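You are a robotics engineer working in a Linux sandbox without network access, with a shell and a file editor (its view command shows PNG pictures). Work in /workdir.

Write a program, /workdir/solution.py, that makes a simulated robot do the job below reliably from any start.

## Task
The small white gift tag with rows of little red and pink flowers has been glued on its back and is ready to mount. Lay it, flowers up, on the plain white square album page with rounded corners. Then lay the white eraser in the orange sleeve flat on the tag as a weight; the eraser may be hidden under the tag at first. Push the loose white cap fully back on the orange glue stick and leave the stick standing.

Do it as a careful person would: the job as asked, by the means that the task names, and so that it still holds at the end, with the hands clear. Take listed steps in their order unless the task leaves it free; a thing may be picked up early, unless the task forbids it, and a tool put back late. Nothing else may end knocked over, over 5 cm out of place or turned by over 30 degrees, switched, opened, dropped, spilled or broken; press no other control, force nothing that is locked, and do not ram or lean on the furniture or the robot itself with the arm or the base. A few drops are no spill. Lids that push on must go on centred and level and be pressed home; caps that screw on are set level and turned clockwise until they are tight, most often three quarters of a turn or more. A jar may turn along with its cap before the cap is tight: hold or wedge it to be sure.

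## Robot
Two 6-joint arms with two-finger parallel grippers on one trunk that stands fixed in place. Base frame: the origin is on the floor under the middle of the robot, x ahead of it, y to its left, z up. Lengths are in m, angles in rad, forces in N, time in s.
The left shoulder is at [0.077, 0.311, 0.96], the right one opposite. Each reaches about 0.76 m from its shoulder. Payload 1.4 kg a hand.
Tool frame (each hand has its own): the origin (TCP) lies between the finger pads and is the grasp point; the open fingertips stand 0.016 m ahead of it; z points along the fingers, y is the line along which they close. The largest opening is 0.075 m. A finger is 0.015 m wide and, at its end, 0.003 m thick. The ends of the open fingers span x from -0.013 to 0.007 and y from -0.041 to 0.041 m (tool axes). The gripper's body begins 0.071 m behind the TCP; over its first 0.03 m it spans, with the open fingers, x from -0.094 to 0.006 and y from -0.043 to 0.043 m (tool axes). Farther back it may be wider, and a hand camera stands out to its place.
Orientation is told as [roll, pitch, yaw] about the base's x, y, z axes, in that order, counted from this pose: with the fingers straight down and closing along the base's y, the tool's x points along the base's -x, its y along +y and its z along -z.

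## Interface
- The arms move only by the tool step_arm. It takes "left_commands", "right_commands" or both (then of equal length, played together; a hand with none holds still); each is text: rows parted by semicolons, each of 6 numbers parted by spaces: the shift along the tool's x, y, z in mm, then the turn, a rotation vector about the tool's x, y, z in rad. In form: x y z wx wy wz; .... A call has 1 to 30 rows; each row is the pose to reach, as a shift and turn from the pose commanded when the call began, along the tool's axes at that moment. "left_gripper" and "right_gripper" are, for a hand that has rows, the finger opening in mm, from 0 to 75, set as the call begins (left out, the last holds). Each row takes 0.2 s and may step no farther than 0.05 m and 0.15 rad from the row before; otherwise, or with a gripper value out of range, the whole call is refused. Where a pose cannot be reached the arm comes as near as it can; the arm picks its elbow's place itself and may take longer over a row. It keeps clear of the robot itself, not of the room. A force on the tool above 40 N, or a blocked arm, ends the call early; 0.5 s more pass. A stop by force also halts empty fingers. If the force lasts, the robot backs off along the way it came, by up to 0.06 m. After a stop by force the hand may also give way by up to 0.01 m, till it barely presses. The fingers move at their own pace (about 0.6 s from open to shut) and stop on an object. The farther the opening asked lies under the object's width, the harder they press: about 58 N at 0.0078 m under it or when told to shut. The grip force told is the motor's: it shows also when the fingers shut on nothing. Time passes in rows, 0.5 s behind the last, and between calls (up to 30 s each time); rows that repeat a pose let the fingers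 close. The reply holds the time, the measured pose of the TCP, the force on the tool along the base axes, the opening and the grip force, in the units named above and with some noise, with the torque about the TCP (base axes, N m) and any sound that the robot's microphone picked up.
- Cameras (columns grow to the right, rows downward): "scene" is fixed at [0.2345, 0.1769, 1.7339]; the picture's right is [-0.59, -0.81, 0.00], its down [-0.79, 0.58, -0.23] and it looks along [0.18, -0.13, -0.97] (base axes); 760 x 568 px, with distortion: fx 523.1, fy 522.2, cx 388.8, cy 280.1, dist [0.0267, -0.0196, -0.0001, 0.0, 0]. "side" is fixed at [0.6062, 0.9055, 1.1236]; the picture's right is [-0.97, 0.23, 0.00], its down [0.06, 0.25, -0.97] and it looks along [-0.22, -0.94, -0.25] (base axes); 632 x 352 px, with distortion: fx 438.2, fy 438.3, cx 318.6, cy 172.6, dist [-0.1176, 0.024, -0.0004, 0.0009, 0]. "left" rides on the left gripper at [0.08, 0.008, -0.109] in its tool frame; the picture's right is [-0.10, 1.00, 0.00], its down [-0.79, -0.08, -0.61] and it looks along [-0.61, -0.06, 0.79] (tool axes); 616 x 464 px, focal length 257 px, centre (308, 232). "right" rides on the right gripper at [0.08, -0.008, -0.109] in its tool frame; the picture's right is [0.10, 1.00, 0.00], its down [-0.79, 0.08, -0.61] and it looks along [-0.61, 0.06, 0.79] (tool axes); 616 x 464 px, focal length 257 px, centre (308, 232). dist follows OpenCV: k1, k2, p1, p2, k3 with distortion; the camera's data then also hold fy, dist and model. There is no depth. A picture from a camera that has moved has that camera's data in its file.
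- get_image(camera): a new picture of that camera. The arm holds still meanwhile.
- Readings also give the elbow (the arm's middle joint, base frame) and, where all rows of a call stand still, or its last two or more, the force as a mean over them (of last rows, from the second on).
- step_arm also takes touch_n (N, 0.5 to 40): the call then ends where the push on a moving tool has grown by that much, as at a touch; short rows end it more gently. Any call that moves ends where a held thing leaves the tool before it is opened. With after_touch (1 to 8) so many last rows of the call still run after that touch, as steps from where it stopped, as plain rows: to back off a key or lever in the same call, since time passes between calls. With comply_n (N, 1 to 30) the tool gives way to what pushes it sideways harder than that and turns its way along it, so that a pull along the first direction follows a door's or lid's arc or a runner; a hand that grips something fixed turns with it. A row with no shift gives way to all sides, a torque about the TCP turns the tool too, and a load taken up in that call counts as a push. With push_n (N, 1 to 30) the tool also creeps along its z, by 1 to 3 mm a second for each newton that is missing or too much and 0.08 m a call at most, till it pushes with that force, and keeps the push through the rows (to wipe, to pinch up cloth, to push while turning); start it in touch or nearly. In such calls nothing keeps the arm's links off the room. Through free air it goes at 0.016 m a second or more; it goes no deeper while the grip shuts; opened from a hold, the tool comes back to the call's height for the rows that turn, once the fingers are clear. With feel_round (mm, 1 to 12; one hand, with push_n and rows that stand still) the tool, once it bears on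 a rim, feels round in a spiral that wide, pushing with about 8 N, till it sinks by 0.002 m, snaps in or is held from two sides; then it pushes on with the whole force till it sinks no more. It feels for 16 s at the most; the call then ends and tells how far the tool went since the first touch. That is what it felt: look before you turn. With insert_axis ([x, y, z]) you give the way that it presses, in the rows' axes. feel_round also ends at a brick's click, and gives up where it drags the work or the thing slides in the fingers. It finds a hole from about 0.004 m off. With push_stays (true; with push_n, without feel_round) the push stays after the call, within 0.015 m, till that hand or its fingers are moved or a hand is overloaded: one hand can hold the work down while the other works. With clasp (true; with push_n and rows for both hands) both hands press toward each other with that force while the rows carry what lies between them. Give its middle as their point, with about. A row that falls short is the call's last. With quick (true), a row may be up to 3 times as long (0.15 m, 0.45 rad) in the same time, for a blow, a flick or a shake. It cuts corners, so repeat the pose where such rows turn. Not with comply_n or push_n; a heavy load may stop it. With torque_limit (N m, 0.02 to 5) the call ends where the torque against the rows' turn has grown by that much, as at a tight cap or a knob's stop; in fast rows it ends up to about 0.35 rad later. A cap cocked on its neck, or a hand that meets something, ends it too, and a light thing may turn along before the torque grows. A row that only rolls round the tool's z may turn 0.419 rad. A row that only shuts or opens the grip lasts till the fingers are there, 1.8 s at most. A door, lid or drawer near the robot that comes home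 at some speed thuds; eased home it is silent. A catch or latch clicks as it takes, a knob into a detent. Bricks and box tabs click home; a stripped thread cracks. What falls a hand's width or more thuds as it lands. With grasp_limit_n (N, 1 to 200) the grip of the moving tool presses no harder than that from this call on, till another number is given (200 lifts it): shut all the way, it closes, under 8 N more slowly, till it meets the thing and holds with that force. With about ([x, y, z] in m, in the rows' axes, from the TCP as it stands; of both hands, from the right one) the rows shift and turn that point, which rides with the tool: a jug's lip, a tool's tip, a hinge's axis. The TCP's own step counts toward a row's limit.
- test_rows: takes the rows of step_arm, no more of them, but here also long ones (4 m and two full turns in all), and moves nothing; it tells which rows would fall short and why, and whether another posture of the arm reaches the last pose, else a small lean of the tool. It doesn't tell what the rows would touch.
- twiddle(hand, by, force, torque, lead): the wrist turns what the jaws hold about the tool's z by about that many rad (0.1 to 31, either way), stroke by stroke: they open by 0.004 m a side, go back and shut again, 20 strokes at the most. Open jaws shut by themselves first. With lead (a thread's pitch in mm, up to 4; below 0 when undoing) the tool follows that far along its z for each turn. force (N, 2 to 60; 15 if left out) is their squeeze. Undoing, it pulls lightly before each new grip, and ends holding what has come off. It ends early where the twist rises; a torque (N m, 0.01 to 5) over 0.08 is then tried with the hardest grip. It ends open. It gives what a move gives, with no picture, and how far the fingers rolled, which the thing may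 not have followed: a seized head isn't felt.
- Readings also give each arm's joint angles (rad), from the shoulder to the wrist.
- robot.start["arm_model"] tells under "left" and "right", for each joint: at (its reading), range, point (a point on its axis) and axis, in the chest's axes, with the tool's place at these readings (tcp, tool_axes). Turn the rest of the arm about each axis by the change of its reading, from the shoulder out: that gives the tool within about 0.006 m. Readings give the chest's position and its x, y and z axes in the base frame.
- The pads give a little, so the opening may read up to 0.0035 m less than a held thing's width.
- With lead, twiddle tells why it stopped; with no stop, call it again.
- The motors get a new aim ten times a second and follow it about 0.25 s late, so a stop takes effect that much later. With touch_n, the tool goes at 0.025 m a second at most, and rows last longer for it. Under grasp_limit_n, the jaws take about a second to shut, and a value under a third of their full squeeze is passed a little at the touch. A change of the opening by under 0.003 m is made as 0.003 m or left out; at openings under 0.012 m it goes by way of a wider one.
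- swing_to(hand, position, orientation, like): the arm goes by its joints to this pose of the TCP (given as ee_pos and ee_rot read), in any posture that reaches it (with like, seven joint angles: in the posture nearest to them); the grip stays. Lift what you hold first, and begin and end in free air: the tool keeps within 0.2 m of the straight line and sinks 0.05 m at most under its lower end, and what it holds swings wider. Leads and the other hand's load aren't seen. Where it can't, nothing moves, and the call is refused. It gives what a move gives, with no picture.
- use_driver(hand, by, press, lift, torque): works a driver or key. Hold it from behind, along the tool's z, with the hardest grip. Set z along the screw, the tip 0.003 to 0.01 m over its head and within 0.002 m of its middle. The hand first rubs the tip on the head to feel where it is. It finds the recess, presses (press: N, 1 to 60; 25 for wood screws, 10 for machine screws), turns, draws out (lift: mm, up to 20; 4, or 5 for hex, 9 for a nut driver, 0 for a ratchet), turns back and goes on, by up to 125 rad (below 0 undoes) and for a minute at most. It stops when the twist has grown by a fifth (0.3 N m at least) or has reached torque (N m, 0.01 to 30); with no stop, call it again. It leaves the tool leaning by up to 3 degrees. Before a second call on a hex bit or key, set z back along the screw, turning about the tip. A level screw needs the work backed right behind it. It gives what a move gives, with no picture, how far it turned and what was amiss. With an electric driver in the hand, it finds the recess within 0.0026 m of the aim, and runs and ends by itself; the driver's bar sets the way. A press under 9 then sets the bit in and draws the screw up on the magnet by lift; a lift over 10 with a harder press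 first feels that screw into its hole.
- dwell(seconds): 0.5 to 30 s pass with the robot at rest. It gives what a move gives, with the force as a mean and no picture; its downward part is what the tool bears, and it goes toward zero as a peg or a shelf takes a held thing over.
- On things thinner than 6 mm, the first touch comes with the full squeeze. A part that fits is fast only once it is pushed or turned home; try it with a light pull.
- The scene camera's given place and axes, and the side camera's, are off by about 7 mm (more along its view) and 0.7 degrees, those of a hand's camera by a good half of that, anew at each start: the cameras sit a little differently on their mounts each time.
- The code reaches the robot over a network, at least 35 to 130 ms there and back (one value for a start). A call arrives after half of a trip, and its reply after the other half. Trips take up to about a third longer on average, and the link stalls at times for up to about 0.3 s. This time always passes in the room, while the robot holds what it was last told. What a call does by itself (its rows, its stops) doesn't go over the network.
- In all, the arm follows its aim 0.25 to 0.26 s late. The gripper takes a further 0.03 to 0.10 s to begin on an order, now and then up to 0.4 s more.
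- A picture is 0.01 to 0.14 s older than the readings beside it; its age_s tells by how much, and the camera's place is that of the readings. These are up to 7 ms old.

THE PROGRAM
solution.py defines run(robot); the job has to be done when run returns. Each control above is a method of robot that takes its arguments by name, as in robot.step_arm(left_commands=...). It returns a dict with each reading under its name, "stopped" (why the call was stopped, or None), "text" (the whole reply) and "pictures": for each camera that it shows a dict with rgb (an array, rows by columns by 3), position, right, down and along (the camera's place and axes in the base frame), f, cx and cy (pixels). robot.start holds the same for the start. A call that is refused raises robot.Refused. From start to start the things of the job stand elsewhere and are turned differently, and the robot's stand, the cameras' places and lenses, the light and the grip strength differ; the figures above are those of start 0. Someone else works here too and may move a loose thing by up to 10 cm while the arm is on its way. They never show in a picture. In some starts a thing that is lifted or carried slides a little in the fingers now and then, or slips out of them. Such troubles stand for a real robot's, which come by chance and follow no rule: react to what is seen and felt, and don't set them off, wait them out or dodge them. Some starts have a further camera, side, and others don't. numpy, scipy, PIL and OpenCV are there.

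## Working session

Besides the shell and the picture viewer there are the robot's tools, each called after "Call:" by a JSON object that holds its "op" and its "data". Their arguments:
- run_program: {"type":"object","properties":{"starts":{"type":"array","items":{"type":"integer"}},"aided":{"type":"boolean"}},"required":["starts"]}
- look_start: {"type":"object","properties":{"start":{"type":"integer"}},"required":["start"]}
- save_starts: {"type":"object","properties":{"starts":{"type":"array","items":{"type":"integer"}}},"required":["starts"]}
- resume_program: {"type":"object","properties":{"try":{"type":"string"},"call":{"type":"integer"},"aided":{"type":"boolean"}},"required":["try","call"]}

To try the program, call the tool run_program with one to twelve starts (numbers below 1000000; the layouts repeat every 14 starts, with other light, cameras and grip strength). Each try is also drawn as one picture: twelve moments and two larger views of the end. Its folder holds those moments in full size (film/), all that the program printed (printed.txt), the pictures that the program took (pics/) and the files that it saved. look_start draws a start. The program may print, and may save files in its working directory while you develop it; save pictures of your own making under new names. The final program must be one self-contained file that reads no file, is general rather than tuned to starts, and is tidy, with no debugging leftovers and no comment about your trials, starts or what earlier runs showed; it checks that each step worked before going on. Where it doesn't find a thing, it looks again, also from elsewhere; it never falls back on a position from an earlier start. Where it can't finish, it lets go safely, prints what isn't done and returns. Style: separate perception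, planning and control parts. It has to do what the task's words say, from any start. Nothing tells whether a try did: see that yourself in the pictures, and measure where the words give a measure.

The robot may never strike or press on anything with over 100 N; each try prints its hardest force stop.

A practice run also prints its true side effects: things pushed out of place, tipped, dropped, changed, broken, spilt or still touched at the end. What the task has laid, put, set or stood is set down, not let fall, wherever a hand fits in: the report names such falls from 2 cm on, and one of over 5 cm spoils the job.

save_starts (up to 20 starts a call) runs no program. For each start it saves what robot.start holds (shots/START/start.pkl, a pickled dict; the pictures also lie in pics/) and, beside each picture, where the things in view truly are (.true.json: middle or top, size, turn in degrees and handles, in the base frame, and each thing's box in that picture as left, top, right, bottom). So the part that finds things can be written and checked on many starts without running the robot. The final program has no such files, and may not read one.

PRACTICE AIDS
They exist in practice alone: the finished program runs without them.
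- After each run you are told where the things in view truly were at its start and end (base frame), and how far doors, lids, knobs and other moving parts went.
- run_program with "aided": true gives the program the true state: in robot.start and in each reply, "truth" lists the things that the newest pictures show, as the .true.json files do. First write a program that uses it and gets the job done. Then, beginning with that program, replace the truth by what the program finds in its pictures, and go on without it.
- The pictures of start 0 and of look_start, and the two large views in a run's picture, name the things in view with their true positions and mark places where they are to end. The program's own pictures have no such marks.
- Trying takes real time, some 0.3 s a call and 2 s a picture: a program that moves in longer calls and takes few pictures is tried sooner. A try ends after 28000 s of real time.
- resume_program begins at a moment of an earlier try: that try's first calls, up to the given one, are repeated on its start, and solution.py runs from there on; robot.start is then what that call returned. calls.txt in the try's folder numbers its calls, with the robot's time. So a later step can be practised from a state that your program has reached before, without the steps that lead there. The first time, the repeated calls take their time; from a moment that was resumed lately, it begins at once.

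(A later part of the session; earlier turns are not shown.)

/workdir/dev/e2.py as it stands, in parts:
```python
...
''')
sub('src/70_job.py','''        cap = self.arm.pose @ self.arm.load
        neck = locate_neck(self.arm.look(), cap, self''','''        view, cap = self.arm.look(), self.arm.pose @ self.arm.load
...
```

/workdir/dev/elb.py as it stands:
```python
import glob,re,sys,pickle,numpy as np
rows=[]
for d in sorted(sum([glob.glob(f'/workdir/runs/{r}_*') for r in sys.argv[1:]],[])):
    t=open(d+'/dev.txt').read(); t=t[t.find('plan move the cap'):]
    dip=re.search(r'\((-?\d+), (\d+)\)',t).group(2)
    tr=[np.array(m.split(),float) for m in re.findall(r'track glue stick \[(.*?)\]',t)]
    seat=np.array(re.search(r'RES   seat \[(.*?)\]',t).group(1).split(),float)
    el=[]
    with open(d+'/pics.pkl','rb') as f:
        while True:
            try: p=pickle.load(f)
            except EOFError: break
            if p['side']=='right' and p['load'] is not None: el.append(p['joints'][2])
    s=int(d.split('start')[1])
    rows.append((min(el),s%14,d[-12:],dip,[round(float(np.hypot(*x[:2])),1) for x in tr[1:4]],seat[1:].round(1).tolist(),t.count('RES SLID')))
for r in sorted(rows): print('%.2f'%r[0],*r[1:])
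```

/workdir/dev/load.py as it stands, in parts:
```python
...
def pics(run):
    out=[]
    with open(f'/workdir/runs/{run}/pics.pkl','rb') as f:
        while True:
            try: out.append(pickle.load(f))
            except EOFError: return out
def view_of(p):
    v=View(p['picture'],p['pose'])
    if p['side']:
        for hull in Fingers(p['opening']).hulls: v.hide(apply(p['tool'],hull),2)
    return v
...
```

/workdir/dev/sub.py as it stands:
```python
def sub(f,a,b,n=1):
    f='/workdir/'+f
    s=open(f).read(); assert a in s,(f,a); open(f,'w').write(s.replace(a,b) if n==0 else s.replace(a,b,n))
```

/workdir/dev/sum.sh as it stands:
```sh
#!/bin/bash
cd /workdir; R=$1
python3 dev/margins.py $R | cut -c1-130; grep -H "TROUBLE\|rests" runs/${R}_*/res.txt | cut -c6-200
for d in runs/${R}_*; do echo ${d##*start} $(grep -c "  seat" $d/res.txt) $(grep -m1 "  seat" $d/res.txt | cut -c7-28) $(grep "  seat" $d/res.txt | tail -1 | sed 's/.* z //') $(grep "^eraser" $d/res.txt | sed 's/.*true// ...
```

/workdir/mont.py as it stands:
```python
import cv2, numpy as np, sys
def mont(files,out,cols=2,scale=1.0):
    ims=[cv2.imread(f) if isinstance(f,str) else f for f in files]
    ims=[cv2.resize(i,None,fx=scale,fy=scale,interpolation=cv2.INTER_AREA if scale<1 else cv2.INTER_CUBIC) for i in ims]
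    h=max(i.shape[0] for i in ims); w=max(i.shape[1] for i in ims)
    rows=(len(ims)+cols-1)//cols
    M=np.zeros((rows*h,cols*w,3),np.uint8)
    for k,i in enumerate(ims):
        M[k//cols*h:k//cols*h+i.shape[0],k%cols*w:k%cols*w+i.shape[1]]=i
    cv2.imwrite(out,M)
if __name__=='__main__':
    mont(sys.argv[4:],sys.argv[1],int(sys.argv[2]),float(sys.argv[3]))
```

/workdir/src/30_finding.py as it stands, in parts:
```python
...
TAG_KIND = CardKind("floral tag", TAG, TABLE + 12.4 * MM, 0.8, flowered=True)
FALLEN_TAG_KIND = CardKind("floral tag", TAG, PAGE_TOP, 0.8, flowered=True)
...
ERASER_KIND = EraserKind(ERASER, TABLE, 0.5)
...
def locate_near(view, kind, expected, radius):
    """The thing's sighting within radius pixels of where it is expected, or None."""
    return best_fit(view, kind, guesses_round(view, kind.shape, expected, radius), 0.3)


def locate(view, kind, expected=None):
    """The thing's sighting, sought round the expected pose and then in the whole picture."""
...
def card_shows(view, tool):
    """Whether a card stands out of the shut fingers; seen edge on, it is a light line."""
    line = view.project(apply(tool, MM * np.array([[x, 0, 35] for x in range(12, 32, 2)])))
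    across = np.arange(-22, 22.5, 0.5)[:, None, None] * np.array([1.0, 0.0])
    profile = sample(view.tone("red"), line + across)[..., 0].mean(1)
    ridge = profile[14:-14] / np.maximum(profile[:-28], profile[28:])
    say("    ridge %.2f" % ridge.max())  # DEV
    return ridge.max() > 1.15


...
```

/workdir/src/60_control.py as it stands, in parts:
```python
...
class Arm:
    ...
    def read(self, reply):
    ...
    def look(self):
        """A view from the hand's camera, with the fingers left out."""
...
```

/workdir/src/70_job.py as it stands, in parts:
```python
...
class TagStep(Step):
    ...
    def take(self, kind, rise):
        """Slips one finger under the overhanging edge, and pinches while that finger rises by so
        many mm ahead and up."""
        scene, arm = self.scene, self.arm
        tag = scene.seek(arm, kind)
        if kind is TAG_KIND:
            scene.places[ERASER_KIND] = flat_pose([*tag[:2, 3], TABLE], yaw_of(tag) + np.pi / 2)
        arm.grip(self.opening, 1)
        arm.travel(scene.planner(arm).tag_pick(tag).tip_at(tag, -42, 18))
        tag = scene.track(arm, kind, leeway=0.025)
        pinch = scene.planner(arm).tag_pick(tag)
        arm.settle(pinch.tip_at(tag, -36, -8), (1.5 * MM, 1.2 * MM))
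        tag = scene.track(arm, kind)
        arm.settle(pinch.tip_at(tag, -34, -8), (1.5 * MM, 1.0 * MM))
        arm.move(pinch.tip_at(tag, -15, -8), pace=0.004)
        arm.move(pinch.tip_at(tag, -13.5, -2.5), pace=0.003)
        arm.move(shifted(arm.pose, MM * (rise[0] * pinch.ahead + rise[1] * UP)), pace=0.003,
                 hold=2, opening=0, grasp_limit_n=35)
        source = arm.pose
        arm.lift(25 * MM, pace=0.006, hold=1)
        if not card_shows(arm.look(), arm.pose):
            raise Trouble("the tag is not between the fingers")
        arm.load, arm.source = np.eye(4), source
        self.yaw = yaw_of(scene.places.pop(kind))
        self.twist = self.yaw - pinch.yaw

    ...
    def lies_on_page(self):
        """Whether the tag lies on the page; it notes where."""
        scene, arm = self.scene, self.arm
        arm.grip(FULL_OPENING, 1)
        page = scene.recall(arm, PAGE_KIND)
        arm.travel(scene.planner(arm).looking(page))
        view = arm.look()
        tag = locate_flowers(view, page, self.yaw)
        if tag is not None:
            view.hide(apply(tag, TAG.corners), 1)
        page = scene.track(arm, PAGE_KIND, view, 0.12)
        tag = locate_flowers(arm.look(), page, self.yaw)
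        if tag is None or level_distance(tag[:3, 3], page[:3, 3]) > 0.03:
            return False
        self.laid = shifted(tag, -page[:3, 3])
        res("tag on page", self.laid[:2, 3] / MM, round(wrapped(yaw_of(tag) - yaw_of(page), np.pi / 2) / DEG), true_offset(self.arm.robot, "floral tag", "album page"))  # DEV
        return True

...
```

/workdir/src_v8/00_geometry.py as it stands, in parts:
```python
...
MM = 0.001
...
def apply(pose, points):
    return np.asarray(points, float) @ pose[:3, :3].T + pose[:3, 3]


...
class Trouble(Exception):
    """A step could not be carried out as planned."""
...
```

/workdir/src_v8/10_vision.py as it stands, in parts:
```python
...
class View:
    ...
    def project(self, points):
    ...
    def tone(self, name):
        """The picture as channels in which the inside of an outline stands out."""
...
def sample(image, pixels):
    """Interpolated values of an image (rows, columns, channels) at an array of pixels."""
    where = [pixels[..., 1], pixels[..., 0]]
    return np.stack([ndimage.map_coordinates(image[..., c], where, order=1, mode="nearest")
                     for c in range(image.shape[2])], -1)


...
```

View /workdir/runs/072_start285/pics/022_left.png

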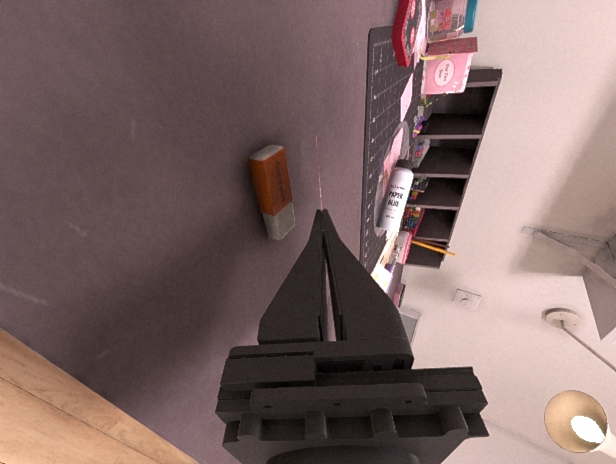

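```bash
cd /workdir && cat dev/load.py; sed -n 1,271p src/30_finding.py
```

```text
import glob,pickle,json,os,sys
_src=''.join(open(f).read() for f in sorted(glob.glob('/workdir/src/[0-9]*.py')))
exec(compile(_src,'all','exec'))
np.set_printoptions(precision=2,suppress=True,linewidth=170)
def start(s): return pickle.load(open(f'/workdir/shots/{s}/start.pkl','rb'))
def true_things(s):
    th={}
    for f in glob.glob(f'/workdir/shots/{s}/pics/*.true.json'):
        for t in json.load(open(f))['things']: th[t['name']]=t
    return th
def draw(view,items,scale=3,pad=25,box=None):
    im=cv2.resize(view.rgb.astype('uint8')[...,::-1],None,fx=scale,fy=scale,interpolation=cv2.INTER_CUBIC); allp=[]
    for k,(shape,pose) in enumerate(items):
        o=shape.outline(apply(inverse(pose),view.pose[:3,3])); _,px,n=o.seen(view,pose); allp.append(px)
        for p,ok in zip(px,view.shows(px)): cv2.circle(im,tuple(np.round((p+.5)*scale-.5).astype(int).clip(-9999,9999).tolist()),1,[(0,255,0),(255,255,0),(255,0,255),(0,255,255)][k%4] if ok else (0,0,255),-1)
    if box is None:
        a=np.vstack(allp); box=np.r_[a.min(0)-pad,a.max(0)+pad]
    b=(np.array(box).clip(0,None)*scale).astype(int)
    return im[b[1]:b[3],b[0]:b[2]]
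sys.path.insert(0,'/workdir')
from mont import mont
def record(*a): pass
def keep(*a): pass
def say(*a): pass
def res(*a): pass
def pics(run):
    out=[]
    with open(f'/workdir/runs/{run}/pics.pkl','rb') as f:
        while True:
            try: out.append(pickle.load(f))
            except EOFError: return out
def view_of(p):
    v=View(p['picture'],p['pose'])
    if p['side']:
        for hull in Fingers(p['opening']).hulls: v.hide(apply(p['tool'],hull),2)
    return v
def nominal_mount(side):
    sign = 1 if side == "left" else -1
    along, right = [-0.6092, -0.0597 * sign, 0.7908], [-0.0975 * sign, 0.9952, 0]
    return make_pose([0.08, 0.008 * sign, -0.109], axes_from(along, np.cross(along, right)))

# ======================================================================================
# Perception: finding the things
# ======================================================================================

WORK_AREA = np.array([[0.26, -0.52], [0.80, 0.48]])    # what the arms can reach of the table
PETAL_REDNESS = 0.035                                  # over that of the paper


class TopView:
    """A level plane as a camera shows it, on a grid whose columns run along x and rows along y."""

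    def __init__(self, view, height, area=WORK_AREA, step=1.5 * MM):
        self.corner, self.step, self.height = area[0], step, height
        x, y = np.meshgrid(*(np.arange(low, high, step) for low, high in area.T))
        places = np.stack([x, y, np.full_like(x, height)], -1)
        pixels = view.project(places).astype(np.float32)
        self.valid = view.shows(pixels) & (apply(inverse(view.pose), places)[..., 2] > 0.03)
        self.rgb = cv2.remap(view.smooth, pixels[..., 0], pixels[..., 1], cv2.INTER_LINEAR)

    def patches(self, mask, gap=3):
        """Pose and size of the smallest rectangle round each patch; x is its short way."""
        disc = cv2.getStructuringElement(cv2.MORPH_ELLIPSE, (gap, gap))
        mask = cv2.morphologyEx(np.uint8(mask & self.valid), cv2.MORPH_CLOSE, disc)
        found = []
        for contour in cv2.findContours(mask, cv2.RETR_EXTERNAL, cv2.CHAIN_APPROX_SIMPLE)[0]:
            middle, size, angle = cv2.minAreaRect(contour)
            pose = flat_pose([*(self.corner + np.array(middle) * self.step), self.height],
                             (angle + 90 * (size[0] > size[1])) * DEG)
            found.append((pose, (np.sort(size) + 1) * self.step))
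        return found


class Patches:
    """The white and the orange patches on the table, as first hints of where things are."""

    def __init__(self, view):
        top = TopView(view, TABLE)
        self.table = np.median(top.rgb[top.valid], axis=0) + 1 if top.valid.any() else np.ones(3)
        shade = top.rgb / self.table
        self.white = top.patches(shade[..., 2] > 1.3)
        self.orange = top.patches(is_orange(shade) & (shade[..., 0] > 0.8))


def is_orange(shade, ratio=1.55):
    """Shades are colours divided by the table's colour; the ratio is that of red to blue."""
    return shade[..., 0] > ratio * shade[..., 2]


def is_white(shade):
    return (shade[..., 2] > 1.1) & ~is_orange(shade)


def redness(rgb):
    return (rgb[..., 0] - rgb[..., 1]) / (rgb[..., 0] + rgb[..., 1] + 1)


def grid(xs, ys, height=0.0):
    """Points over a level rectangle, from measures in mm."""
    return MM * np.array([[x, y, height] for x in np.arange(*xs, 1.5) for y in np.arange(*ys, 1.5)])


class Kind:
    """How one of the job's things is recognised.

    Its origin rests at the given height. A fit counts from the given quality on. Only an outline
    that tells its own tilt well may level a hand's camera. Each sort of thing gives `hints` (rough
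    places in a view), `guesses` (poses to fit from) and `looks_right` (a test of the colours).
    """

    def __init__(self, name, shape, height, quality, levels):
        self.name, self.shape, self.height = name, shape, height
        self.quality, self.levels = quality, levels

    def doubt(self, view):
        tilt = view.lean_doubt if self.levels else 0.5 * DEG
        return np.array([0.012, 0.012, view.rise_doubt, tilt, tilt, 10 * DEG])

    def grounded(self, view, pose, above=0.0):
        """The thing upright at its height, such that its part this far up shows where pose does."""
        place = view.on_level(view.project(pose[:3, 3]), self.height + above)[0]
        return flat_pose(place - above * UP, yaw_of(pose))

    def variants(self, pose):
        """The poses that are hard to tell from this one."""
        return [pose]


class CardKind(Kind):
    """A white card, plain or with flowers."""

    def __init__(self, name, shape, height, quality, flowered):
        super().__init__(name, shape, height, quality, levels=True)
        self.size, self.flowered = np.sort(np.ptp(shape.corners, axis=0)[:2]), flowered

    def hints(self, view):
        return [self.grounded(view, pose) for pose, size in view.patches.white
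                if np.all(np.abs(size / self.size - 1) < 0.3)]

    guesses = hints

    def variants(self, pose):
        return [pose, pose @ flat_pose([0, 0, 0], np.pi if self.flowered else np.pi / 2)]

    def looks_right(self, view, pose):
        if not self.flowered:
            return True
        colours = view.colours(apply(pose, grid((-20, 20), (-27, 27))))
        return (len(colours) > 50 and is_white(colours / view.patches.table).mean() > 0.6
                and np.ptp(np.percentile(redness(colours), [20, 90])) > 0.022)


class EraserKind(Kind):
    """An orange sleeve with white rubber standing out of one end."""

    def __init__(self, shape, height, quality):
        super().__init__("eraser", shape, height, quality, levels=False)

    def hints(self, view):
        return [self.grounded(view, pose, 10 * MM) for pose, size in view.patches.orange
                if 15 * MM < size[0] < 50 * MM and 28 * MM < size[1] < 65 * MM]

    def guesses(self, view):
        return [pose @ flat_pose(-10 * MM * heading(yaw), yaw)
                for pose in self.hints(view) for yaw in np.arange(4) * np.pi / 2]

    def looks_right(self, view, pose):
        sleeve, rubber = (view.colours(apply(pose, grid(xs, (-7, 8), 12))) / view.patches.table
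                          for xs in ((-5, 26), (-28, -12)))
        return (min(len(sleeve), len(rubber)) > 10 and is_orange(sleeve).mean() > 0.5
                and is_orange(rubber).mean() < 0.3 and is_white(rubber).mean() > 0.5)


class RoundKind(Kind):
    """A round thing on its foot, white at the height `white`, with or without the orange body."""

    def __init__(self, name, shape, quality, white, orange):
        super().__init__(name, shape, TABLE, quality, levels=orange)
        self.white, self.orange = white, orange

    def doubt(self, view):
        return np.r_[super().doubt(view)[:5], 1e-3]

    def hints(self, view):
        return [flat_pose(self.grounded(view, pose, self.white)[:3, 3])
                for pose, size in view.patches.white
                if 12 * MM < size[0] < 65 * MM and size[1] < 160 * MM]

    def guesses(self, view):
        for hint in self.hints(view):
            radius = 12 * MM * view.focal[0] / np.linalg.norm(hint[:3, 3] - view.pose[:3, 3])
            yield from search_outline(view, self.shape, hint, int(radius), 2)

    def looks_right(self, view, pose):
        toward = bearing(apply(inverse(pose), view.pose[:3, 3]))
        heights = range(14, 58, 3) if self.orange else range(4, 32, 2)
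        wall = [12.8 * heading(toward + angle) + height * UP
                for angle in np.linspace(-0.9, 0.9, 7) for height in heights]
        shade = view.colours(apply(pose, MM * np.array(wall))) / view.patches.table
        fitting = is_orange(shade, 1.2) if self.orange else is_white(shade)    # dull from above
        return len(shade) > 10 and fitting.mean() > 0.4


PAGE_TOP = TABLE + 0.4 * MM
TAG_KIND = CardKind("floral tag", TAG, TABLE + 12.4 * MM, 0.8, flowered=True)
FALLEN_TAG_KIND = CardKind("floral tag", TAG, PAGE_TOP, 0.8, flowered=True)
PAGE_KIND = CardKind("album page", PAGE, PAGE_TOP, 0.85, flowered=False)
ERASER_KIND = EraserKind(ERASER, TABLE, 0.5)
WEIGHT_KIND = EraserKind(SLEEVE_ON_PAPER, PAGE_TOP + 0.4 * MM, 0.55)
CAP_KIND = RoundKind("cap", CAP, 0.7, 22 * MM, orange=False)
STICK_KIND = RoundKind("glue stick", STICK, 0.48, 71 * MM, orange=True)
CAPPED_KIND = RoundKind("capped glue stick", CAPPED_STICK, 0.5, 85 * MM, orange=True)


def best_fit(view, kind, guesses, least_visible):
    """The best of the fits from these guesses that look like the thing, or None."""
    doubt = kind.doubt(view)
    fits = [fit_outline(view, kind.shape, guess, doubt, prior=kind.grounded(view, guess))
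            for guess in guesses]
    say("    fits", kind.name, [(round(float(f.quality), 2), round(float(f.visible), 2), int(kind.looks_right(view, f.pose))) for f in sorted(fits, key=lambda f: -f.quality)[:3]])  # DEV
    fits = [fit for fit in fits if fit.quality > kind.quality and fit.visible > least_visible
            and abs(fit.position[2] - kind.height) < 0.035 and kind.looks_right(view, fit.pose)]
    return max(fits, key=lambda fit: fit.quality, default=None)


def guesses_round(view, shape, expected, radius):
    """The expected pose and the best matches within radius pixels of it."""
    return [expected] + search_outline(view, shape, expected, radius, 2)


def locate_near(view, kind, expected, radius):
    """The thing's sighting within radius pixels of where it is expected, or None."""
    return best_fit(view, kind, guesses_round(view, kind.shape, expected, radius), 0.3)


def locate(view, kind, expected=None):
    """The thing's sighting, sought round the expected pose and then in the whole picture."""
    def best(guesses):
        variants = [pose for guess in guesses for pose in kind.variants(guess)]
        return best_fit(view, kind, variants, 0.6)

    near = expected is not None and best(guesses_round(view, kind.shape, expected, 45))
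    return near or best(kind.guesses(view))


def confirm(view, kind, expected):
    """The sighting of a thing that is still in place, though shaded or half hidden, or None."""
    fit = fit_outline(view, kind.shape, expected, kind.doubt(view))
    say("    confirm %.2f" % fit.quality, fit.visible, (fit.position - expected[:3, 3]) / MM)  # DEV
    in_place = np.linalg.norm(fit.position - expected[:3, 3]) < 8 * MM
    return fit if in_place and fit.quality > 0.65 * kind.quality and fit.visible > 0.3 else None


def relocate(view, kind, expected, leeway):
    """The sighting of a thing that should be within the leeway of where it was, or None."""
    shifts = [np.zeros(3)] + [leeway / 2 * heading(angle * DEG) for angle in range(0, 360, 60)]
    near = (locate_near(view, kind, shifted(expected, shift), 25) for shift in shifts)
    return next(filter(None, near), None) or locate(view, kind) or confirm(view, kind, expected)


def locate_flowers(view, page, yaw):
    """The pose of the tag on or by the page, told by its flowers, or None; yaw is roughly known."""
    top = TopView(view, page[2, 3], page[:2, 3] + np.array([[-0.075], [0.075]]), 0.7 * MM)
    colours = view.colours(apply(page, grid((-36, 36), (-34, 34))))
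    if len(colours) < 50:
        return None
    paper = np.median(colours, axis=0)
    light = ndimage.binary_fill_holes(top.rgb[..., 0] > 0.5 * (paper + view.patches.table)[0])
    red = redness(top.rgb) > redness(paper) + PETAL_REDNESS
    inner = ndimage.binary_erosion(light, iterations=2)
    petals = ndimage.binary_opening(red & inner, np.ones((2, 2)))
    for pose, size in top.patches(petals, gap=25):
        say("    flowers", (size / MM).round())  # DEV
        if 30 * MM < size[0] < 56 * MM < size[1] < 76 * MM:
            yaw += wrapped(yaw_of(pose) - yaw, np.pi)
            return flat_pose(pose[:3, 3] + FLOWERS_OFF_CENTRE * heading(yaw), yaw)
    return None


def flowers_show(view, tag):
    """Whether there are petals on what the view shows of the tag's place."""
    shades = redness(view.colours(apply(tag, grid((-25, 25), (-27, 27)))))
    say("    petals", len(shades), np.mean(shades > np.median(shades) + PETAL_REDNESS))  # DEV
    return len(shades) > 30 and np.mean(shades > np.median(shades) + PETAL_REDNESS) > 0.025


def locate_table_edge(view, place):
    """The pose of the first long edge on the way from the place to the robot."""
    doubt = np.r_[10 * MM, [1e-4] * 4, 3 * DEG]
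    for x in np.arange(place[0, 3], WORK_AREA[0, 0], -5 * MM):
        fit = fit_outline(view, TABLE_EDGE, flat_pose([x, place[1, 3], TABLE]), doubt)
        if fit.support > 0.65 and fit.visible > 0.25:
            say("    edge", fit.position, fit.support, fit.visible)  # DEV
            return fit.pose
    raise Trouble("the table's edge is not to be seen")


def locate_held(view, shape, tool, held):
    """The pose in the tool frame of a thing between the pads; it changes if the thing has slid."""
    expected = tool @ held
    axes = axes_from(expected[:3, 3] - view.pose[:3, 3], tool[:3, 1])
    doubt = np.array([3 * MM, 0.7 * MM, 0.3 * MM, 0.7 * DEG, 2 * DEG, 0.7 * DEG])
    in_place = fit_outline(view, shape, expected, doubt / 100, (2,), axes=axes)
    fits = [fit_outline(view, shape, guess, doubt, (4, 3, 2, 2), expected, axes)
            for guess in guesses_round(view, shape, expected, 20)]
    best = max(fits, key=lambda fit: fit.quality)
    say("    held %.2f" % in_place.quality, [round(float(f.quality), 2) for f in fits], step_between(held, inverse(tool) @ best.pose) * np.repeat([1e3, 57.3], 3))  # DEV
    has_slid = best.quality > max(0.45, in_place.quality + 0.15)
    return inverse(tool) @ best.pose if has_slid else held
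```

```bash
cd /workdir && sed -n 1,125p src/10_vision.py
```

```text
# ======================================================================================
# Perception: cameras and outline fitting
# ======================================================================================

FAINT_EDGE, FIRM_EDGE = 2.0, 5.0    # grey levels per pixel


class View:
    """A picture together with its camera, whose tilt and height are in some doubt."""

    def __init__(self, picture, pose=None, lean_doubt=0.7 * DEG, rise_doubt=12 * MM):
        self.rgb = picture["rgb"].astype(np.float32)
        self.lean_doubt, self.rise_doubt = lean_doubt, rise_doubt
        self.pose = camera_pose(picture) if pose is None else pose
        self.focal = np.array([picture["f"], picture.get("fy", picture["f"])], float)
        self.centre = np.array([picture["cx"], picture["cy"]], float) - 0.5
        self.distortion = np.array(picture.get("dist", np.zeros(5)), float)
        self.hidden = np.zeros(self.rgb.shape[:2], bool)
        self._tones, self._slopes = {}, {}

    @cached_property
    def smooth(self):
        return cv2.GaussianBlur(self.rgb, (0, 0), 0.6)

    @cached_property
    def patches(self):
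        return Patches(self)

    def project(self, points):
        local = apply(inverse(self.pose), points)
        x, y = (local[..., i] / np.maximum(local[..., 2], 0.005) for i in (0, 1))
        k1, k2, p1, p2, k3 = self.distortion
        r2 = np.minimum(x * x + y * y, 1.5)
        radial = 1 + r2 * (k1 + r2 * (k2 + r2 * k3))
        bent = np.stack([x * radial + 2 * p1 * x * y + p2 * (r2 + 2 * x * x),
                         y * radial + p1 * (r2 + 2 * y * y) + 2 * p2 * x * y], -1)
        return bent * self.focal + self.centre

    def on_level(self, pixels, height):
        """The points at this height that the pixels show."""
        plain = (np.asarray(pixels, float).reshape(-1, 1, 2) - self.centre) / self.focal
        plain = cv2.undistortPoints(plain, np.eye(3), self.distortion)[:, 0]
        rays = np.c_[plain, np.ones(len(plain))] @ self.pose[:3, :3].T
        eye = self.pose[:3, 3]
        return eye + rays * ((height - eye[2]) / np.minimum(rays[:, 2:], -1e-3))

    def shows(self, pixels, border=3):
        rows, columns = self.hidden.shape
        u, v = np.round(pixels[..., 0]).astype(int), np.round(pixels[..., 1]).astype(int)
        inside = (u >= border) & (u < columns - border) & (v >= border) & (v < rows - border)
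        return inside & ~self.hidden[v.clip(0, rows - 1), u.clip(0, columns - 1)]

    def hide(self, points, margin=3):
        """Marks the convex hull of the points as covered by something else."""
        mask = np.zeros(self.hidden.shape, np.uint8)
        hull = cv2.convexHull(self.project(points).clip(-4000, 4000).round().astype(np.int32))
        cv2.fillConvexPoly(mask, hull, 1)
        self.hidden |= cv2.dilate(mask, np.ones((2 * margin + 1,) * 2, np.uint8)) > 0

    def tone(self, name):
        """The picture as channels in which the inside of an outline stands out."""
        if name not in self._tones:
            red, green, blue = cv2.split(self.rgb)
            grey = (red + green + blue) / 3
            self._tones[name] = {"light": lambda: grey[..., None],
                                 "dark": lambda: -grey[..., None],
                                 "red": lambda: red[..., None],
                                 "not blue": lambda: -blue[..., None],
                                 "orange": lambda: (0.6 * red + 0.4 * green - blue)[..., None],
                                 "any": lambda: self.rgb / np.sqrt(3)}[name]()
        return self._tones[name]

    def slopes(self, name):
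        """How a tone changes from column to column and from row to row."""
        if name not in self._slopes:
            blurred = ndimage.gaussian_filter(self.tone(name), (1.5, 1.5, 0))
            self._slopes[name] = np.gradient(blurred, axis=(1, 0))
        return self._slopes[name]

    def colours(self, points):
        """The colours at those of the points that the picture shows."""
        pixels = self.project(points)
        return sample(self.smooth, pixels[self.shows(pixels)])


def camera_pose(picture):
    return make_pose(picture["position"], axes_from(picture["along"], np.array(picture["down"])))


def sample(image, pixels):
    """Interpolated values of an image (rows, columns, channels) at an array of pixels."""
    where = [pixels[..., 1], pixels[..., 0]]
    return np.stack([ndimage.map_coordinates(image[..., c], where, order=1, mode="nearest")
                     for c in range(image.shape[2])], -1)


class Outline:
    """Points on a thing's visible edges, in its own frame, with the edges' directions."""

    def __init__(self):
        self.points, self.tangents, self.outwards = (np.zeros((0, 3)) for _ in range(3))
        self.tones = np.zeros(0, "U8")

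    def add(self, points, tangents, outwards, tone):
        self.points = np.vstack([self.points, points])
        self.tangents = np.vstack([self.tangents, np.broadcast_to(unit(tangents), points.shape)])
        self.outwards = np.vstack([self.outwards, np.broadcast_to(unit(outwards), points.shape)])
        self.tones = np.r_[self.tones, [tone] * len(points)]
        return self

    def line(self, start, end, outward, count, tone):
        start, end = np.array(start, float), np.array(end, float)
        shares = (np.arange(count)[:, None] + 1) / (count + 1)
        return self.add(start + shares * (end - start), end - start, outward, tone)

    def arc(self, radius, height, angles, outward, tone):
        """A part of a circle round the z axis; outward None means away from the axis."""
        spokes = np.c_[np.cos(angles), np.sin(angles), np.zeros(len(angles))]
        return self.add(radius * spokes + height * UP, np.cross(UP, spokes),
                        spokes if outward is None else outward, tone)

    def seen(self, view, pose):
        """Places in the base frame, pixels and outward normals in the picture."""
        places = apply(pose, self.points)
```

```bash
cd /workdir/dev && cat > e_ridge.py <<'EOF'
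from load import *
import re
def ridge2(view, tool):
    line = view.project(apply(tool, MM * np.array([[x, 0, 35] for x in range(12, 32, 2)])))
    best=0
    for slant in (-0.2,-0.1,0,0.1,0.2):
        l=line+slant*(np.arange(10)[:,None]-4.5)*[2.5,0]
        across = np.arange(-22, 22.5, 0.5)[:, None, None] * np.array([1.0, 0.0])
        profile = sample(view.tone("red"), l + across)[..., 0].mean(1)
        best=max(best,(profile[14:-14] / np.maximum(profile[:-28], profile[28:])).max())
    return best
for d in sorted(glob.glob('/workdir/runs/06[0-8]_*')+glob.glob('/workdir/runs/072_*')):
    if not os.path.exists(d+'/dev.txt'): continue
    L=open(d+'/dev.txt').read().splitlines(); P=None
    for l in L:
        m=re.match(r'\s+PIC (\d+)',l)
        if m: k=int(m.group(1))
        m=re.match(r'\s+ridge (\S+)',l)
        if m and (float(m.group(1))<2.0):
            P=P or pics(d.split('/')[-1]); p=P[k]; v=view_of(p)
            print(d[-12:],k,m.group(1),'%.2f'%ridge2(v,p['tool']), bool(locate(v,TAG_KIND)), bool(locate(v,FALLEN_TAG_KIND)), bool(locate(v,ERASER_KIND)))
EOF
python3 e_ridge.py; cd ..; grep -n "ridge" -B12 -A6 runs/062_start65/dev.txt | cut -c1-170 | sed -n 1,45p
```

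```text
/061_start54 4 1.80 1.80 False False False
/062_start65 16 1.06 1.07 False False False
/062_start66 4 1.80 1.80 False False False
067_start201 4 1.97 1.97 False False False
068_start220 4 1.99 1.99 False False False
068_start244 4 1.97 2.00 False False False
072_start285 4 1.07 1.07 False False False
105-    l t 71.6 p [279.6 171.8 769.1] lag [ 2.2 -3.7  2.2] lead [ -2. -12.  -1.  -9.  -6.   3.] F [-0.1  0.5 -2.5] w 14.3 g 0.0  
106-    PIC 15 left
107-    fits floral tag [(0.87, 0.86, 1), (0.87, 0.86, 1), (0.7, 0.84, 1)]
108-    level miss 0.9 [0.08 0.13] errors [-0.   0.2  0.5 -1.8 -1.2 -0.6 -5.   1.1 -9.7]
109-  track floral tag [-0.4  -1.18 -0.   -0.02 -0.05 -0.37]
110-    l t 72.6 p [282.  170.7 769.3] lag [ 0.2  0.3 -2. ] lead [-4.  8. -1. -5. -6. -6.] F [-1.3  1.6  2.7] w 14.3 g 0.1  
111-    l t 73.5 p [280.9 171.6 769.5] lag [-0.   1.1  0.2] lead [-5. -8.  9. -8. -6. -4.] F [ 2.9 -3.6 -3.8] w 14.3 g 0.0  
112-    l t 75.1 p [300.  175.9 768.6] lag [ 1.  -1.3 -1.3] lead [-1.  8. -3. -8. -3. -6.] F [-3.5  2.1  3.1] w 14.3 g 0.1  
113-    l t 76.2 p [301.6 176.2 773.8] lag [ 1.9 -1.9  3.4] lead [ -2. -15.  -1.   2.  -4.  -6.] F [ 0.8 -0.4 -2.1] w 14.3 g 0.1  
114-    l t 78.6 p [309.9 176.6 792.1] lag [ 1.8 -1.2  2.5] lead [ -4. -11.  -0.  -1.  -6. -10.] F [-0.7 -0.2 -2.8] w 0.0 g 44.4  
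115-    l t 80.4 p [308.9 176.9 817.7] lag [ 2.9 -2.4  2.9] lead [ -2.  -3. -11.   4.   1.   2.] F [ 0.6 -0.1 -5.4] w 0.0 g 44.4  
116-    PIC 16 left
117:    ridge 1.06
118-RES TROUBLE the tag is not between the fingers tag[346,188,769]-68/14 page[499,16,760]67/0 eraser[325,185,766]-94/0 stick[445,-126,803]-148/0 cap[390,-150,777]-90/0
119-    l t 82.1 p [309.4 176.1 838. ] lag [ 1.1 -1.1  3.2] lead [ -0. -12.  -2.   2.  -0.  -0.] F [-0.4  2.9 -2.7] w 0.0 g 45.7  
120-    PIC 17 scene
121-    fits floral tag [(0.55, 1.0, 0), (0.4, 1.0, 0)]
122-    fits album page [(0.98, 1.0, 1), (0.66, 1.0, 1), (0.54, 1.0, 1)]
123-    fits glue stick [(0.56, 1.0, 0), (0.56, 1.0, 0), (0.47, 1.0, 0)]
```

```bash
cd /workdir/dev && python3 - <<'EOF'
from sub import sub
sub('src/70_job.py','''        if not card_shows(arm.look(), arm.pose):
            raise Trouble("the tag is not between the fingers")
''','''        view = arm.look()
        if not card_shows(view, arm.pose) and locate_near(view, kind, tag, 45):
            raise Trouble("the tag has stayed behind")
''')
sub('src/30_finding.py','''    """Whether a card stands out of the shut fingers; seen edge on, it is a light line."""
''','''    """Whether a card shows as a light line out of the shut fingers; exactly edge on it may not."""
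''')
EOF
cd /workdir; ./mk.sh; dev/sum.sh 072; python3 dev/elb.py 072 071
```

```text
capped-open 12 median 0.27 max 0.32 low 0.21:072_314 0.22:072_286 0.23:072_300 0.25:072_279 0.27:072_271 0.27:072_272 0.27:072_291
confirm 12 median 0.53 max 0.69 low 0.01:072_286/11 0.02:072_271/11 0.45:072_285/20 0.46:072_286/24 0.47:072_285/8 0.5:072_300/21 
fit album page 66 median 0.97 max 0.99 low 0.94:072_275/15 0.94:072_286/18 0.94:072_289/15 0.95:072_268/14 0.95:072_268/15 0.95:07
fit cap 36 median 0.88 max 0.95 low 0:072_272/23 0:072_314/21 0.33:072_300/21 0.41:072_286/24 0.63:072_271/24 0.66:072_268/21 0.67
fit capped glue stick 12 median 0.77 max 0.86 low 0.63:072_286/37 0.66:072_314/33 0.68:072_300/33 0.72:072_272/35 0.73:072_271/37 
fit eraser 53 median 0.84 max 0.95 low 0.37:072_286/11 0.39:072_271/11 0.74:072_272/11 0.78:072_268/10 0.78:072_285/22 0.78:072_28
fit floral tag 48 median 0.93 max 0.97 low 0:072_285/13 0.75:072_285/12 0.77:072_285/20 0.77:072_285/8 0.8:072_285/26 0.81:072_285
fit glue stick 62 median 0.67 max 0.85 low 0.52:072_300/24 0.54:072_268/25 0.55:072_279/24 0.56:072_271/28 0.56:072_277/25 0.57:07
flowers long 22 median 64 max 65 low 63:072_272 63:072_314 64:072_268 64:072_268 64:072_271 64:072_271 64:072_272
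flowers short 22 median 45 max 46 low 45:072_271 45:072_272 45:072_277 45:072_277 45:072_279 45:072_279 45:072_286
neck 64 median 0.71 max 0.79 low 0.62:072_268 0.64:072_268 0.64:072_286 0.64:072_286 0.65:072_268 0.66:072_275 0.66:072_286
ridge 12 median 2.18 max 2.33 low 1.07:072_285 2.03:072_277 2.07:072_272 2.08:072_271 2.1:072_314 2.15:072_279 2.18:072_300
072_start271/res.txt:TROUBLE the eraser is no longer in its place tag[453,7,761]-137/0 page[452,8,760]45/0 eraser[554,260,766]-89/0 stick[591,-196,803]0/0 cap[440,-200,777]-90/0
072_start272/res.txt:TROUBLE the eraser has moved tag[533,-39,761]-145/0 page[531,-38,760]34/0 eraser[544,200,766]-89/0 stick[603,-134,803]88/0 cap[440,-150,777]-90/0
072_start285/res.txt:TROUBLE the tag is not between the fingers tag[504,209,799]-90/30 page[452,8,760]45/0 eraser[500,210,766]-90/0 stick[591,-196,803]0/0 cap[440,-200,777]-90/0
072_start285/res.txt:TROUBLE the floral tag is no longer in its place tag[687,446,761]7/180 page[725,615,760]-73/0 eraser[500,210,766]-90/0 stick[591,-196,803]0/0 cap[440,-200,777]-90/0
072_start285/res.txt:TROUBLE the arm finds no way to draw the tag tag[687,446,761]7/180 page[725,615,760]-73/0 eraser[500,210,766]-90/0 stick[591,-196,803]0/0 cap[440,-200,777]-90/0
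072_start285/res.txt:TROUBLE the floral tag is no longer in its place tag[687,446,761]7/180 page[725,615,760]-73/0 eraser[500,210,766]-90/0 stick[591,-196,803]0/0 cap[440,-200,777]-90/0
072_start285/res.txt:TROUBLE the arm finds no way to draw the tag tag[687,446,761]7/180 page[725,615,760]-73/0 eraser[500,210,766]-90/0 stick[591,-196,803]0/0 cap[440,-200,777]-90/0
072_start285/res.txt:TROUBLE the arm finds no way to draw the tag tag[687,446,761]7/180 page[725,615,760]-73/0 eraser[500,210,766]-90/0 stick[591,-196,803]0/0 cap[440,-200,777]-90/0
072_start286/res.txt:TROUBLE the eraser is no longer in its place tag[532,-40,761]-146/0 page[531,-38,760]34/0 eraser[427,276,766]-94/0 stick[603,-134,803]88/0 cap[440,-150,777]-90/0
268 5 [-0.38 -0.09 0.82] t 15.6 snap ((0.841, 3), 3) ', array([-4., -2., 6.]), -135.0, -136.
271 7 [0.18 0.08 1.3 ] tilt 14.8 snap ((0.841, 1), 1) ', array([-2., -3., 6.]), -135.0, -137.
272 7 [-0.29 1.03 0.08] t 15.5 snap ((0.841, 1), 1) ', array([-3., -2., 6.]), -146.0, -145.
275 5 [2.27 0.21 0.2 ] tilt 13.0 snap ((0.841, 0), 0) ', array([-1., -2., 6.]), -115.0, -114.
277 5 [-0.13 -0.01 2.42] t 15.6 snap ((0.841, 3), 3) ', array([-1., -6., 6.]), -86.0, -86.0)
279 5 [-0.05 0.18 0.39] t 15.7 snap ((0.841, 2), 2) ', array([-1., -2., 6.]), -69.0, -69.0)
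285 5 [-0.1 0.03 1.23] t 15.0 snap ((0.841, 3), 3)
286 5 [-0.62 0.06 2.3 ] t 14.5 snap ((0.841, 1), 1) ', array([-3., -1., 6.]), -147.0, -146.
289 5 [1.15 0.23 0.25] tilt 12.7 snap ((0.841, 1), 1) ', array([-1., -1., 6.]), -113.0, -114.
291 5 [-0.83 0.13 4.59] t 14.1 snap ((0.841, 2), 2) ', array([-1., -4., 6.]), -87.0, -86.0)
300 5 [-0.1 0.14 2.03] t 14.4 snap ((0.841, 1), 0) ', array([-4., 1., 6.]), -146.0, -146.
314 5 [-0.52 0.03 1.64] t 15.7 snap ((0.841, 1), 2) ', array([-3., -1., 6.]), -147.0, -147.
Not done: laying the tag on the page, because the arm finds no way to draw the tag.
Not done: laying the eraser on the tag, because the tag is not on the page.
1.07 11 072_start277 54 [12.8, 4.5, 2.2] [-0.0, 2.4] 0
1.10 11 072_start291 54 [12.4, 3.3, 2.6] [0.1, 4.6] 0
1.13 5 072_start285 58 [12.6, 1.7] [0.0, 1.2] 0
1.19 2 072_start268 54 [5.2, 0.5, 2.0] [-0.1, 0.8] 0
1.20 13 072_start279 54 [2.4, 0.8, 2.1] [0.2, 0.4] 0
1.21 6 071_start118 54 [6.1, 1.9, 1.8] [0.1, 1.9] 0
1.22 5 072_start271 58 [12.1, 1.2, 1.1] [0.1, 1.3] 1
1.23 6 072_start314 54 [8.5, 1.6, 1.3] [0.0, 1.6] 0
1.23 6 072_start286 54 [5.0, 3.6, 0.9] [0.1, 2.3] 0
1.24 6 072_start272 54 [4.1, 1.9] [1.0, 0.1] 0
1.26 6 072_start300 54 [6.1, 3.2, 1.3] [0.1, 2.0] 0
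1.74 9 072_start289 66 [1.7, 1.5] [0.2, 0.2] 0
1.76 9 072_start275 66 [2.1, 1.2] [0.2, 0.2] 0
```

```bash
cd /workdir && cat dev/pshow.py; for r in 071_start118 072_start272 072_start314 072_start300 072_start286 072_start271 072_start268; do echo == $r; awk '/plan move the cap/{f=1} f{print} /held/{if(f)exit}' runs/$r/dev.txt | grep -v "^    r t" | cut -c1-150; done
```

```text
import sys,cv2
sys.path.insert(0,'/workdir')
from mont import mont
run=sys.argv[1]; sc=float(sys.argv[2]); ims=[]
for k in sys.argv[3:]:
    im=cv2.imread(f'/workdir/runs/{run}/pics/{k}.png')[70:400,110:510].copy()
    cv2.putText(im,str(k),(5,20),0,.7,(0,255,0),2); ims.append(im)
mont(ims,'v/a.png',max(1,min(len(ims),int(1300/(400*sc)))),sc)
== 071_start118
  plan move the cap score 0.80 [(23, 54)]
    PIC 20 right
    fits cap [(0.87, 1.0, 1), (0.87, 1.0, 1), (0.52, 1.0, 1)]
    level miss 1.5 [-0.17 -0.11] errors [ 0.  -0.2  0.2  5.3  1.6 -0.3 18.3 14.6 -1.3]
  track cap [ 2.35  2.47 -0.01  0.03 -0.19  0.03]
    PIC 21 right
    fits cap [(0.54, 1.0, 0), (0.36, 0.8, 0), (0.31, 1.0, 0)]
    fits cap [(0.54, 1.0, 0), (0.3, 1.0, 0), (0.26, 1.0, 0)]
    fits cap [(0.54, 1.0, 0), (0.39, 0.8, 0), (0.26, 1.0, 0)]
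    fits cap [(0.4, 0.8, 0), (0.31, 1.0, 0), (0.31, 1.0, 0)]
    fits cap [(0.54, 1.0, 0), (0.4, 0.8, 0), (0.31, 1.0, 0)]
    fits cap [(0.54, 1.0, 0), (0.4, 0.8, 0), (0.28, 1.0, 0)]
    fits cap [(0.54, 1.0, 0), (0.36, 0.8, 0), (0.28, 1.0, 0)]
    fits cap [(0.48, 1.0, 0), (0.39, 0.62, 0), (0.37, 0.55, 0)]
    confirm 0.54 1.0 [ 0.37 -0.04  1.64]
    level miss -1.6 [-0.31  0.36] errors [ 0.  -0.1  0.2  5.5  1.6 -0.3 18.4 14.6 -2.3]
  track cap [-0.37 -0.32  0.01 -0.01 -0.08  0.01]
    PIC 22 right
    held 0.16 [0.87, 0.87, 0.44] [ 1.28  0.12  0.34  0.46 -1.45 -0.29]
== 072_start272
  plan move the cap score 0.80 [(23, 54)]
    PIC 22 right
    fits cap [(0.9, 1.0, 1), (0.9, 1.0, 1), (0.54, 1.0, 1)]
    level miss 1.1 [-0.18 -0.02] errors [ 0.  -0.   0.2  4.8  1.6 -0.6 13.9 16.3 -1.6]
  track cap [ 1.09  1.25 -0.01  0.28 -0.07 -0.02]
    PIC 23 right
    fits cap [(0.55, 1.0, 0), (0.35, 0.87, 0), (0.24, 1.0, 0)]
    fits cap [(0.55, 1.0, 0), (0.35, 0.87, 0), (0.3, 0.97, 0)]
    fits cap [(0.55, 1.0, 0), (0.35, 0.87, 0), (0.24, 1.0, 0)]
    fits cap [(0.55, 1.0, 0), (0.35, 0.87, 0), (0.27, 0.78, 0)]
    fits cap [(0.55, 1.0, 0), (0.35, 0.87, 0), (0.27, 0.78, 0)]
    fits cap [(0.55, 1.0, 0), (0.35, 0.87, 0), (0.3, 0.98, 0)]
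    fits cap [(0.55, 1.0, 0), (0.35, 0.87, 0), (0.28, 0.78, 0)]
    fits cap [(0.43, 1.0, 0), (0.29, 0.8, 0), (0.29, 1.0, 0)]
    confirm 0.56 1.0 [0.57 0.07 1.49]
    level miss -1.5 [-0.02  0.63] errors [ 0.   0.   0.1  5.   1.6 -0.7 13.9 16.3 -2.5]
  track cap [-0.08 -0.18  0.01 -0.27 -0.3   0.01]
    PIC 24 right
    held 0.31 [0.91, 0.91, 0.34] [ 0.73  0.    0.21  0.27 -0.28 -0.18]
== 072_start314
  plan move the cap score 0.80 [(23, 54)]
    PIC 20 right
    fits cap [(0.88, 1.0, 1), (0.88, 1.0, 1), (0.54, 1.0, 1)]
    level miss 1.2 [-0.29 -0.11] errors [ 0.  -0.2  0.2  5.1  1.5 -0.4 16.9 14.6 -1.9]
  track cap [ 2.44  0.54 -0.01  0.26 -0.01  0.08]
    PIC 21 right
    fits cap [(0.54, 1.0, 0), (0.28, 0.75, 0), (0.23, 0.9, 0)]
    fits cap [(0.54, 1.0, 0), (0.54, 1.0, 0), (0.23, 0.9, 0)]
    fits cap [(0.54, 1.0, 0), (0.28, 0.77, 0), (0.23, 0.9, 0)]
    fits cap [(0.28, 0.75, 0), (0.24, 0.9, 0), (0.23, 0.9, 0)]
    fits cap [(0.54, 1.0, 0), (0.27, 0.75, 0), (0.23, 0.9, 0)]
    fits cap [(0.54, 1.0, 0), (0.28, 0.75, 0), (0.23, 0.9, 0)]
    fits cap [(0.54, 1.0, 0), (0.23, 0.9, 0), (0.21, 1.0, 0)]
    fits cap [(0.23, 1.0, 0), (0.22, 0.85, 0), (0.21, 0.93, 0)]
    confirm 0.53 1.0 [0.04 0.34 0.8 ]
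    level miss -0.8 [-0.13  0.28] errors [ 0.  -0.1  0.2  5.2  1.5 -0.5 17.  14.6 -2.4]
  track cap [-0.3   0.19  0.01 -0.26 -0.13  0.04]
    PIC 22 right
    held 0.19 [0.85, 0.85, 0.23] [ 1.12  0.14  0.11  0.17 -1.11 -0.08]
== 072_start300
  plan move the cap score 0.80 [(23, 54)]
    PIC 20 right
    fits cap [(0.88, 1.0, 1), (0.88, 1.0, 1), (0.55, 1.0, 1)]
    level miss 1.0 [ 0. -0.] errors [ 0.  -0.1  0.2  5.1  1.7 -0.4 17.7 13.4 -1.5]
  track cap [ 1.83  1.28 -0.01 -0.04 -0.03 -0.02]
    PIC 21 right
    fits cap [(0.5, 1.0, 0), (0.27, 0.8, 0), (0.24, 0.85, 0)]
    fits cap [(0.5, 1.0, 0), (0.24, 0.85, 0), (0.24, 0.8, 0)]
    fits cap [(0.5, 1.0, 0), (0.34, 0.93, 0), (0.24, 0.85, 0)]
    fits cap [(0.5, 1.0, 0), (0.32, 0.73, 0), (0.23, 0.83, 0)]
    fits cap [(0.5, 1.0, 0), (0.37, 0.78, 0), (0.23, 0.85, 0)]
    fits cap [(0.5, 1.0, 0), (0.24, 0.85, 0), (0.23, 0.8, 0)]
    fits cap [(0.5, 1.0, 0), (0.24, 0.8, 0), (0.24, 0.85, 0)]
    fits cap [(0.53, 1.0, 0), (0.41, 1.0, 0), (0.33, 0.63, 1)]
    confirm 0.50 1.0 [-0.11  0.25  1.1 ]
    level miss -1.1 [0.11 0.36] errors [ 0.  -0.   0.1  5.2  1.7 -0.5 17.7 13.4 -2.2]
  track cap [-0.59  0.05  0.01 -0.2  -0.08  0.01]
    PIC 22 right
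    held 0.24 [0.91, 0.91, 0.53] [ 0.83  0.22  0.49 -0.16  0.11  0.11]
== 072_start286
  plan move the cap score 0.80 [(23, 54)]
    PIC 23 right
    fits cap [(0.87, 1.0, 1), (0.87, 1.0, 1), (0.5, 1.0, 1)]
    level miss 1.4 [ 0.14 -0.09] errors [ 0.  -0.1  0.2  5.4  1.8 -0.3 18.  15.3 -1.1]
  track cap [ 2.9   1.33 -0.01 -0.33 -0.25 -0.04]
    PIC 24 right
    fits cap [(0.45, 1.0, 0), (0.25, 0.95, 0), (0.24, 1.0, 0)]
    fits cap [(0.45, 1.0, 0), (0.25, 0.95, 0), (0.23, 0.97, 0)]
    fits cap [(0.25, 0.95, 0), (0.23, 1.0, 0), (0.21, 1.0, 0)]
    fits cap [(0.26, 0.92, 0), (0.25, 0.95, 0), (0.19, 1.0, 0)]
    fits cap [(0.45, 1.0, 0), (0.25, 0.95, 0), (0.25, 0.93, 0)]
    fits cap [(0.45, 1.0, 0), (0.26, 0.92, 0), (0.25, 0.95, 0)]
    fits cap [(0.45, 1.0, 0), (0.25, 0.95, 0), (0.24, 0.95, 0)]
    fits cap [(0.42, 1.0, 0), (0.41, 0.77, 1), (0.31, 1.0, 0)]
    confirm 0.46 1.0 [0.59 0.42 0.87]
    level miss -0.9 [0.26 0.33] errors [ 0.  -0.1  0.2  5.5  1.8 -0.3 18.  15.3 -1.7]
  track cap [ 0.19  0.26  0.01 -0.2  -0.12  0.  ]
    PIC 25 right
    held 0.27 [0.82, 0.82, 0.42] [ 0.93 -0.13  0.22  0.49 -0.85 -0.33]
== 072_start271
  plan move the cap score 0.87 [(15, 58)]
    PIC 23 right
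    fits cap [(0.88, 1.0, 1), (0.88, 1.0, 1), (0.52, 1.0, 1)]
    level miss 1.1 [-0.65 -0.12] errors [ 0.  -0.2  0.1  1.1  4.4 -1.8  2.  14.6  2.1]
  track cap [ 3.33  1.19 -0.01  0.46 -0.2   0.05]
    PIC 24 right
    fits cap [(0.63, 1.0, 1), (0.63, 1.0, 1), (0.24, 1.0, 1)]
    fits cap [(0.63, 1.0, 1), (0.63, 1.0, 1), (0.63, 1.0, 1)]
    fits cap [(0.63, 1.0, 1), (0.63, 1.0, 1), (0.63, 1.0, 1)]
    fits cap [(0.63, 1.0, 1), (0.63, 1.0, 1), (0.26, 1.0, 1)]
    fits cap [(0.63, 1.0, 1), (0.63, 1.0, 1), (0.26, 1.0, 1)]
    fits cap [(0.63, 1.0, 1), (0.63, 1.0, 1), (0.26, 1.0, 1)]
    fits cap [(0.63, 1.0, 1), (0.63, 1.0, 1), (0.26, 1.0, 1)]
    fits cap [(0.39, 0.73, 1), (0.36, 1.0, 1), (0.36, 1.0, 1)]
    confirm 0.64 1.0 [1.38 0.18 0.38]
    level miss -0.4 [-0.84  0.16] errors [ 0.  -0.2  0.1  1.2  4.4 -1.8  2.  14.6  1.9]
  track cap [ 1.2   0.14  0.01  0.14 -0.1  -0.  ]
    PIC 25 right
    held 0.46 [0.88, 0.88, 0.23] [ 1.32  0.07  0.61 -0.19 -0.22  0.12]
== 072_start268
  plan move the cap score 0.80 [(22, 54)]
    PIC 20 right
    fits cap [(0.95, 1.0, 1), (0.95, 1.0, 1), (0.95, 1.0, 1)]
    level miss -1.0 [0.09 0.24] errors [-0.   0.1 -0.   1.6 -0.4  0.6  5.9  1.3  0.1]
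  track cap [-0.28 -2.89  0.01 -0.04 -0.11 -0.02]
    PIC 21 right
    fits cap [(0.66, 1.0, 1), (0.66, 1.0, 1), (0.28, 0.9, 1)]
    fits cap [(0.66, 1.0, 1), (0.66, 1.0, 1), (0.28, 0.9, 1)]
    fits cap [(0.66, 1.0, 1), (0.66, 1.0, 1), (0.28, 0.9, 1)]
    fits cap [(0.66, 1.0, 1), (0.66, 1.0, 1), (0.28, 0.9, 1)]
    fits cap [(0.66, 1.0, 1), (0.66, 1.0, 1), (0.28, 0.9, 1)]
    fits cap [(0.66, 1.0, 1), (0.66, 1.0, 1), (0.28, 0.9, 1)]
    fits cap [(0.66, 1.0, 1), (0.66, 1.0, 1), (0.28, 0.9, 1)]
    fits cap [(0.66, 1.0, 1), (0.5, 1.0, 1), (0.49, 0.63, 1)]
    confirm 0.66 1.0 [-0.43  0.86  0.17]
    level miss -0.2 [0.38 0.83] errors [-0.   0.1 -0.   1.6 -0.4  0.6  5.9  1.3 -0. ]
  track cap [-0.51  0.82 -0.   -0.25 -0.71  0.01]
    PIC 22 right
    held 0.60 [0.86, 0.86, 0.27] [ 0.32 -0.15 -0.18  0.13 -1.6  -0.03]
```

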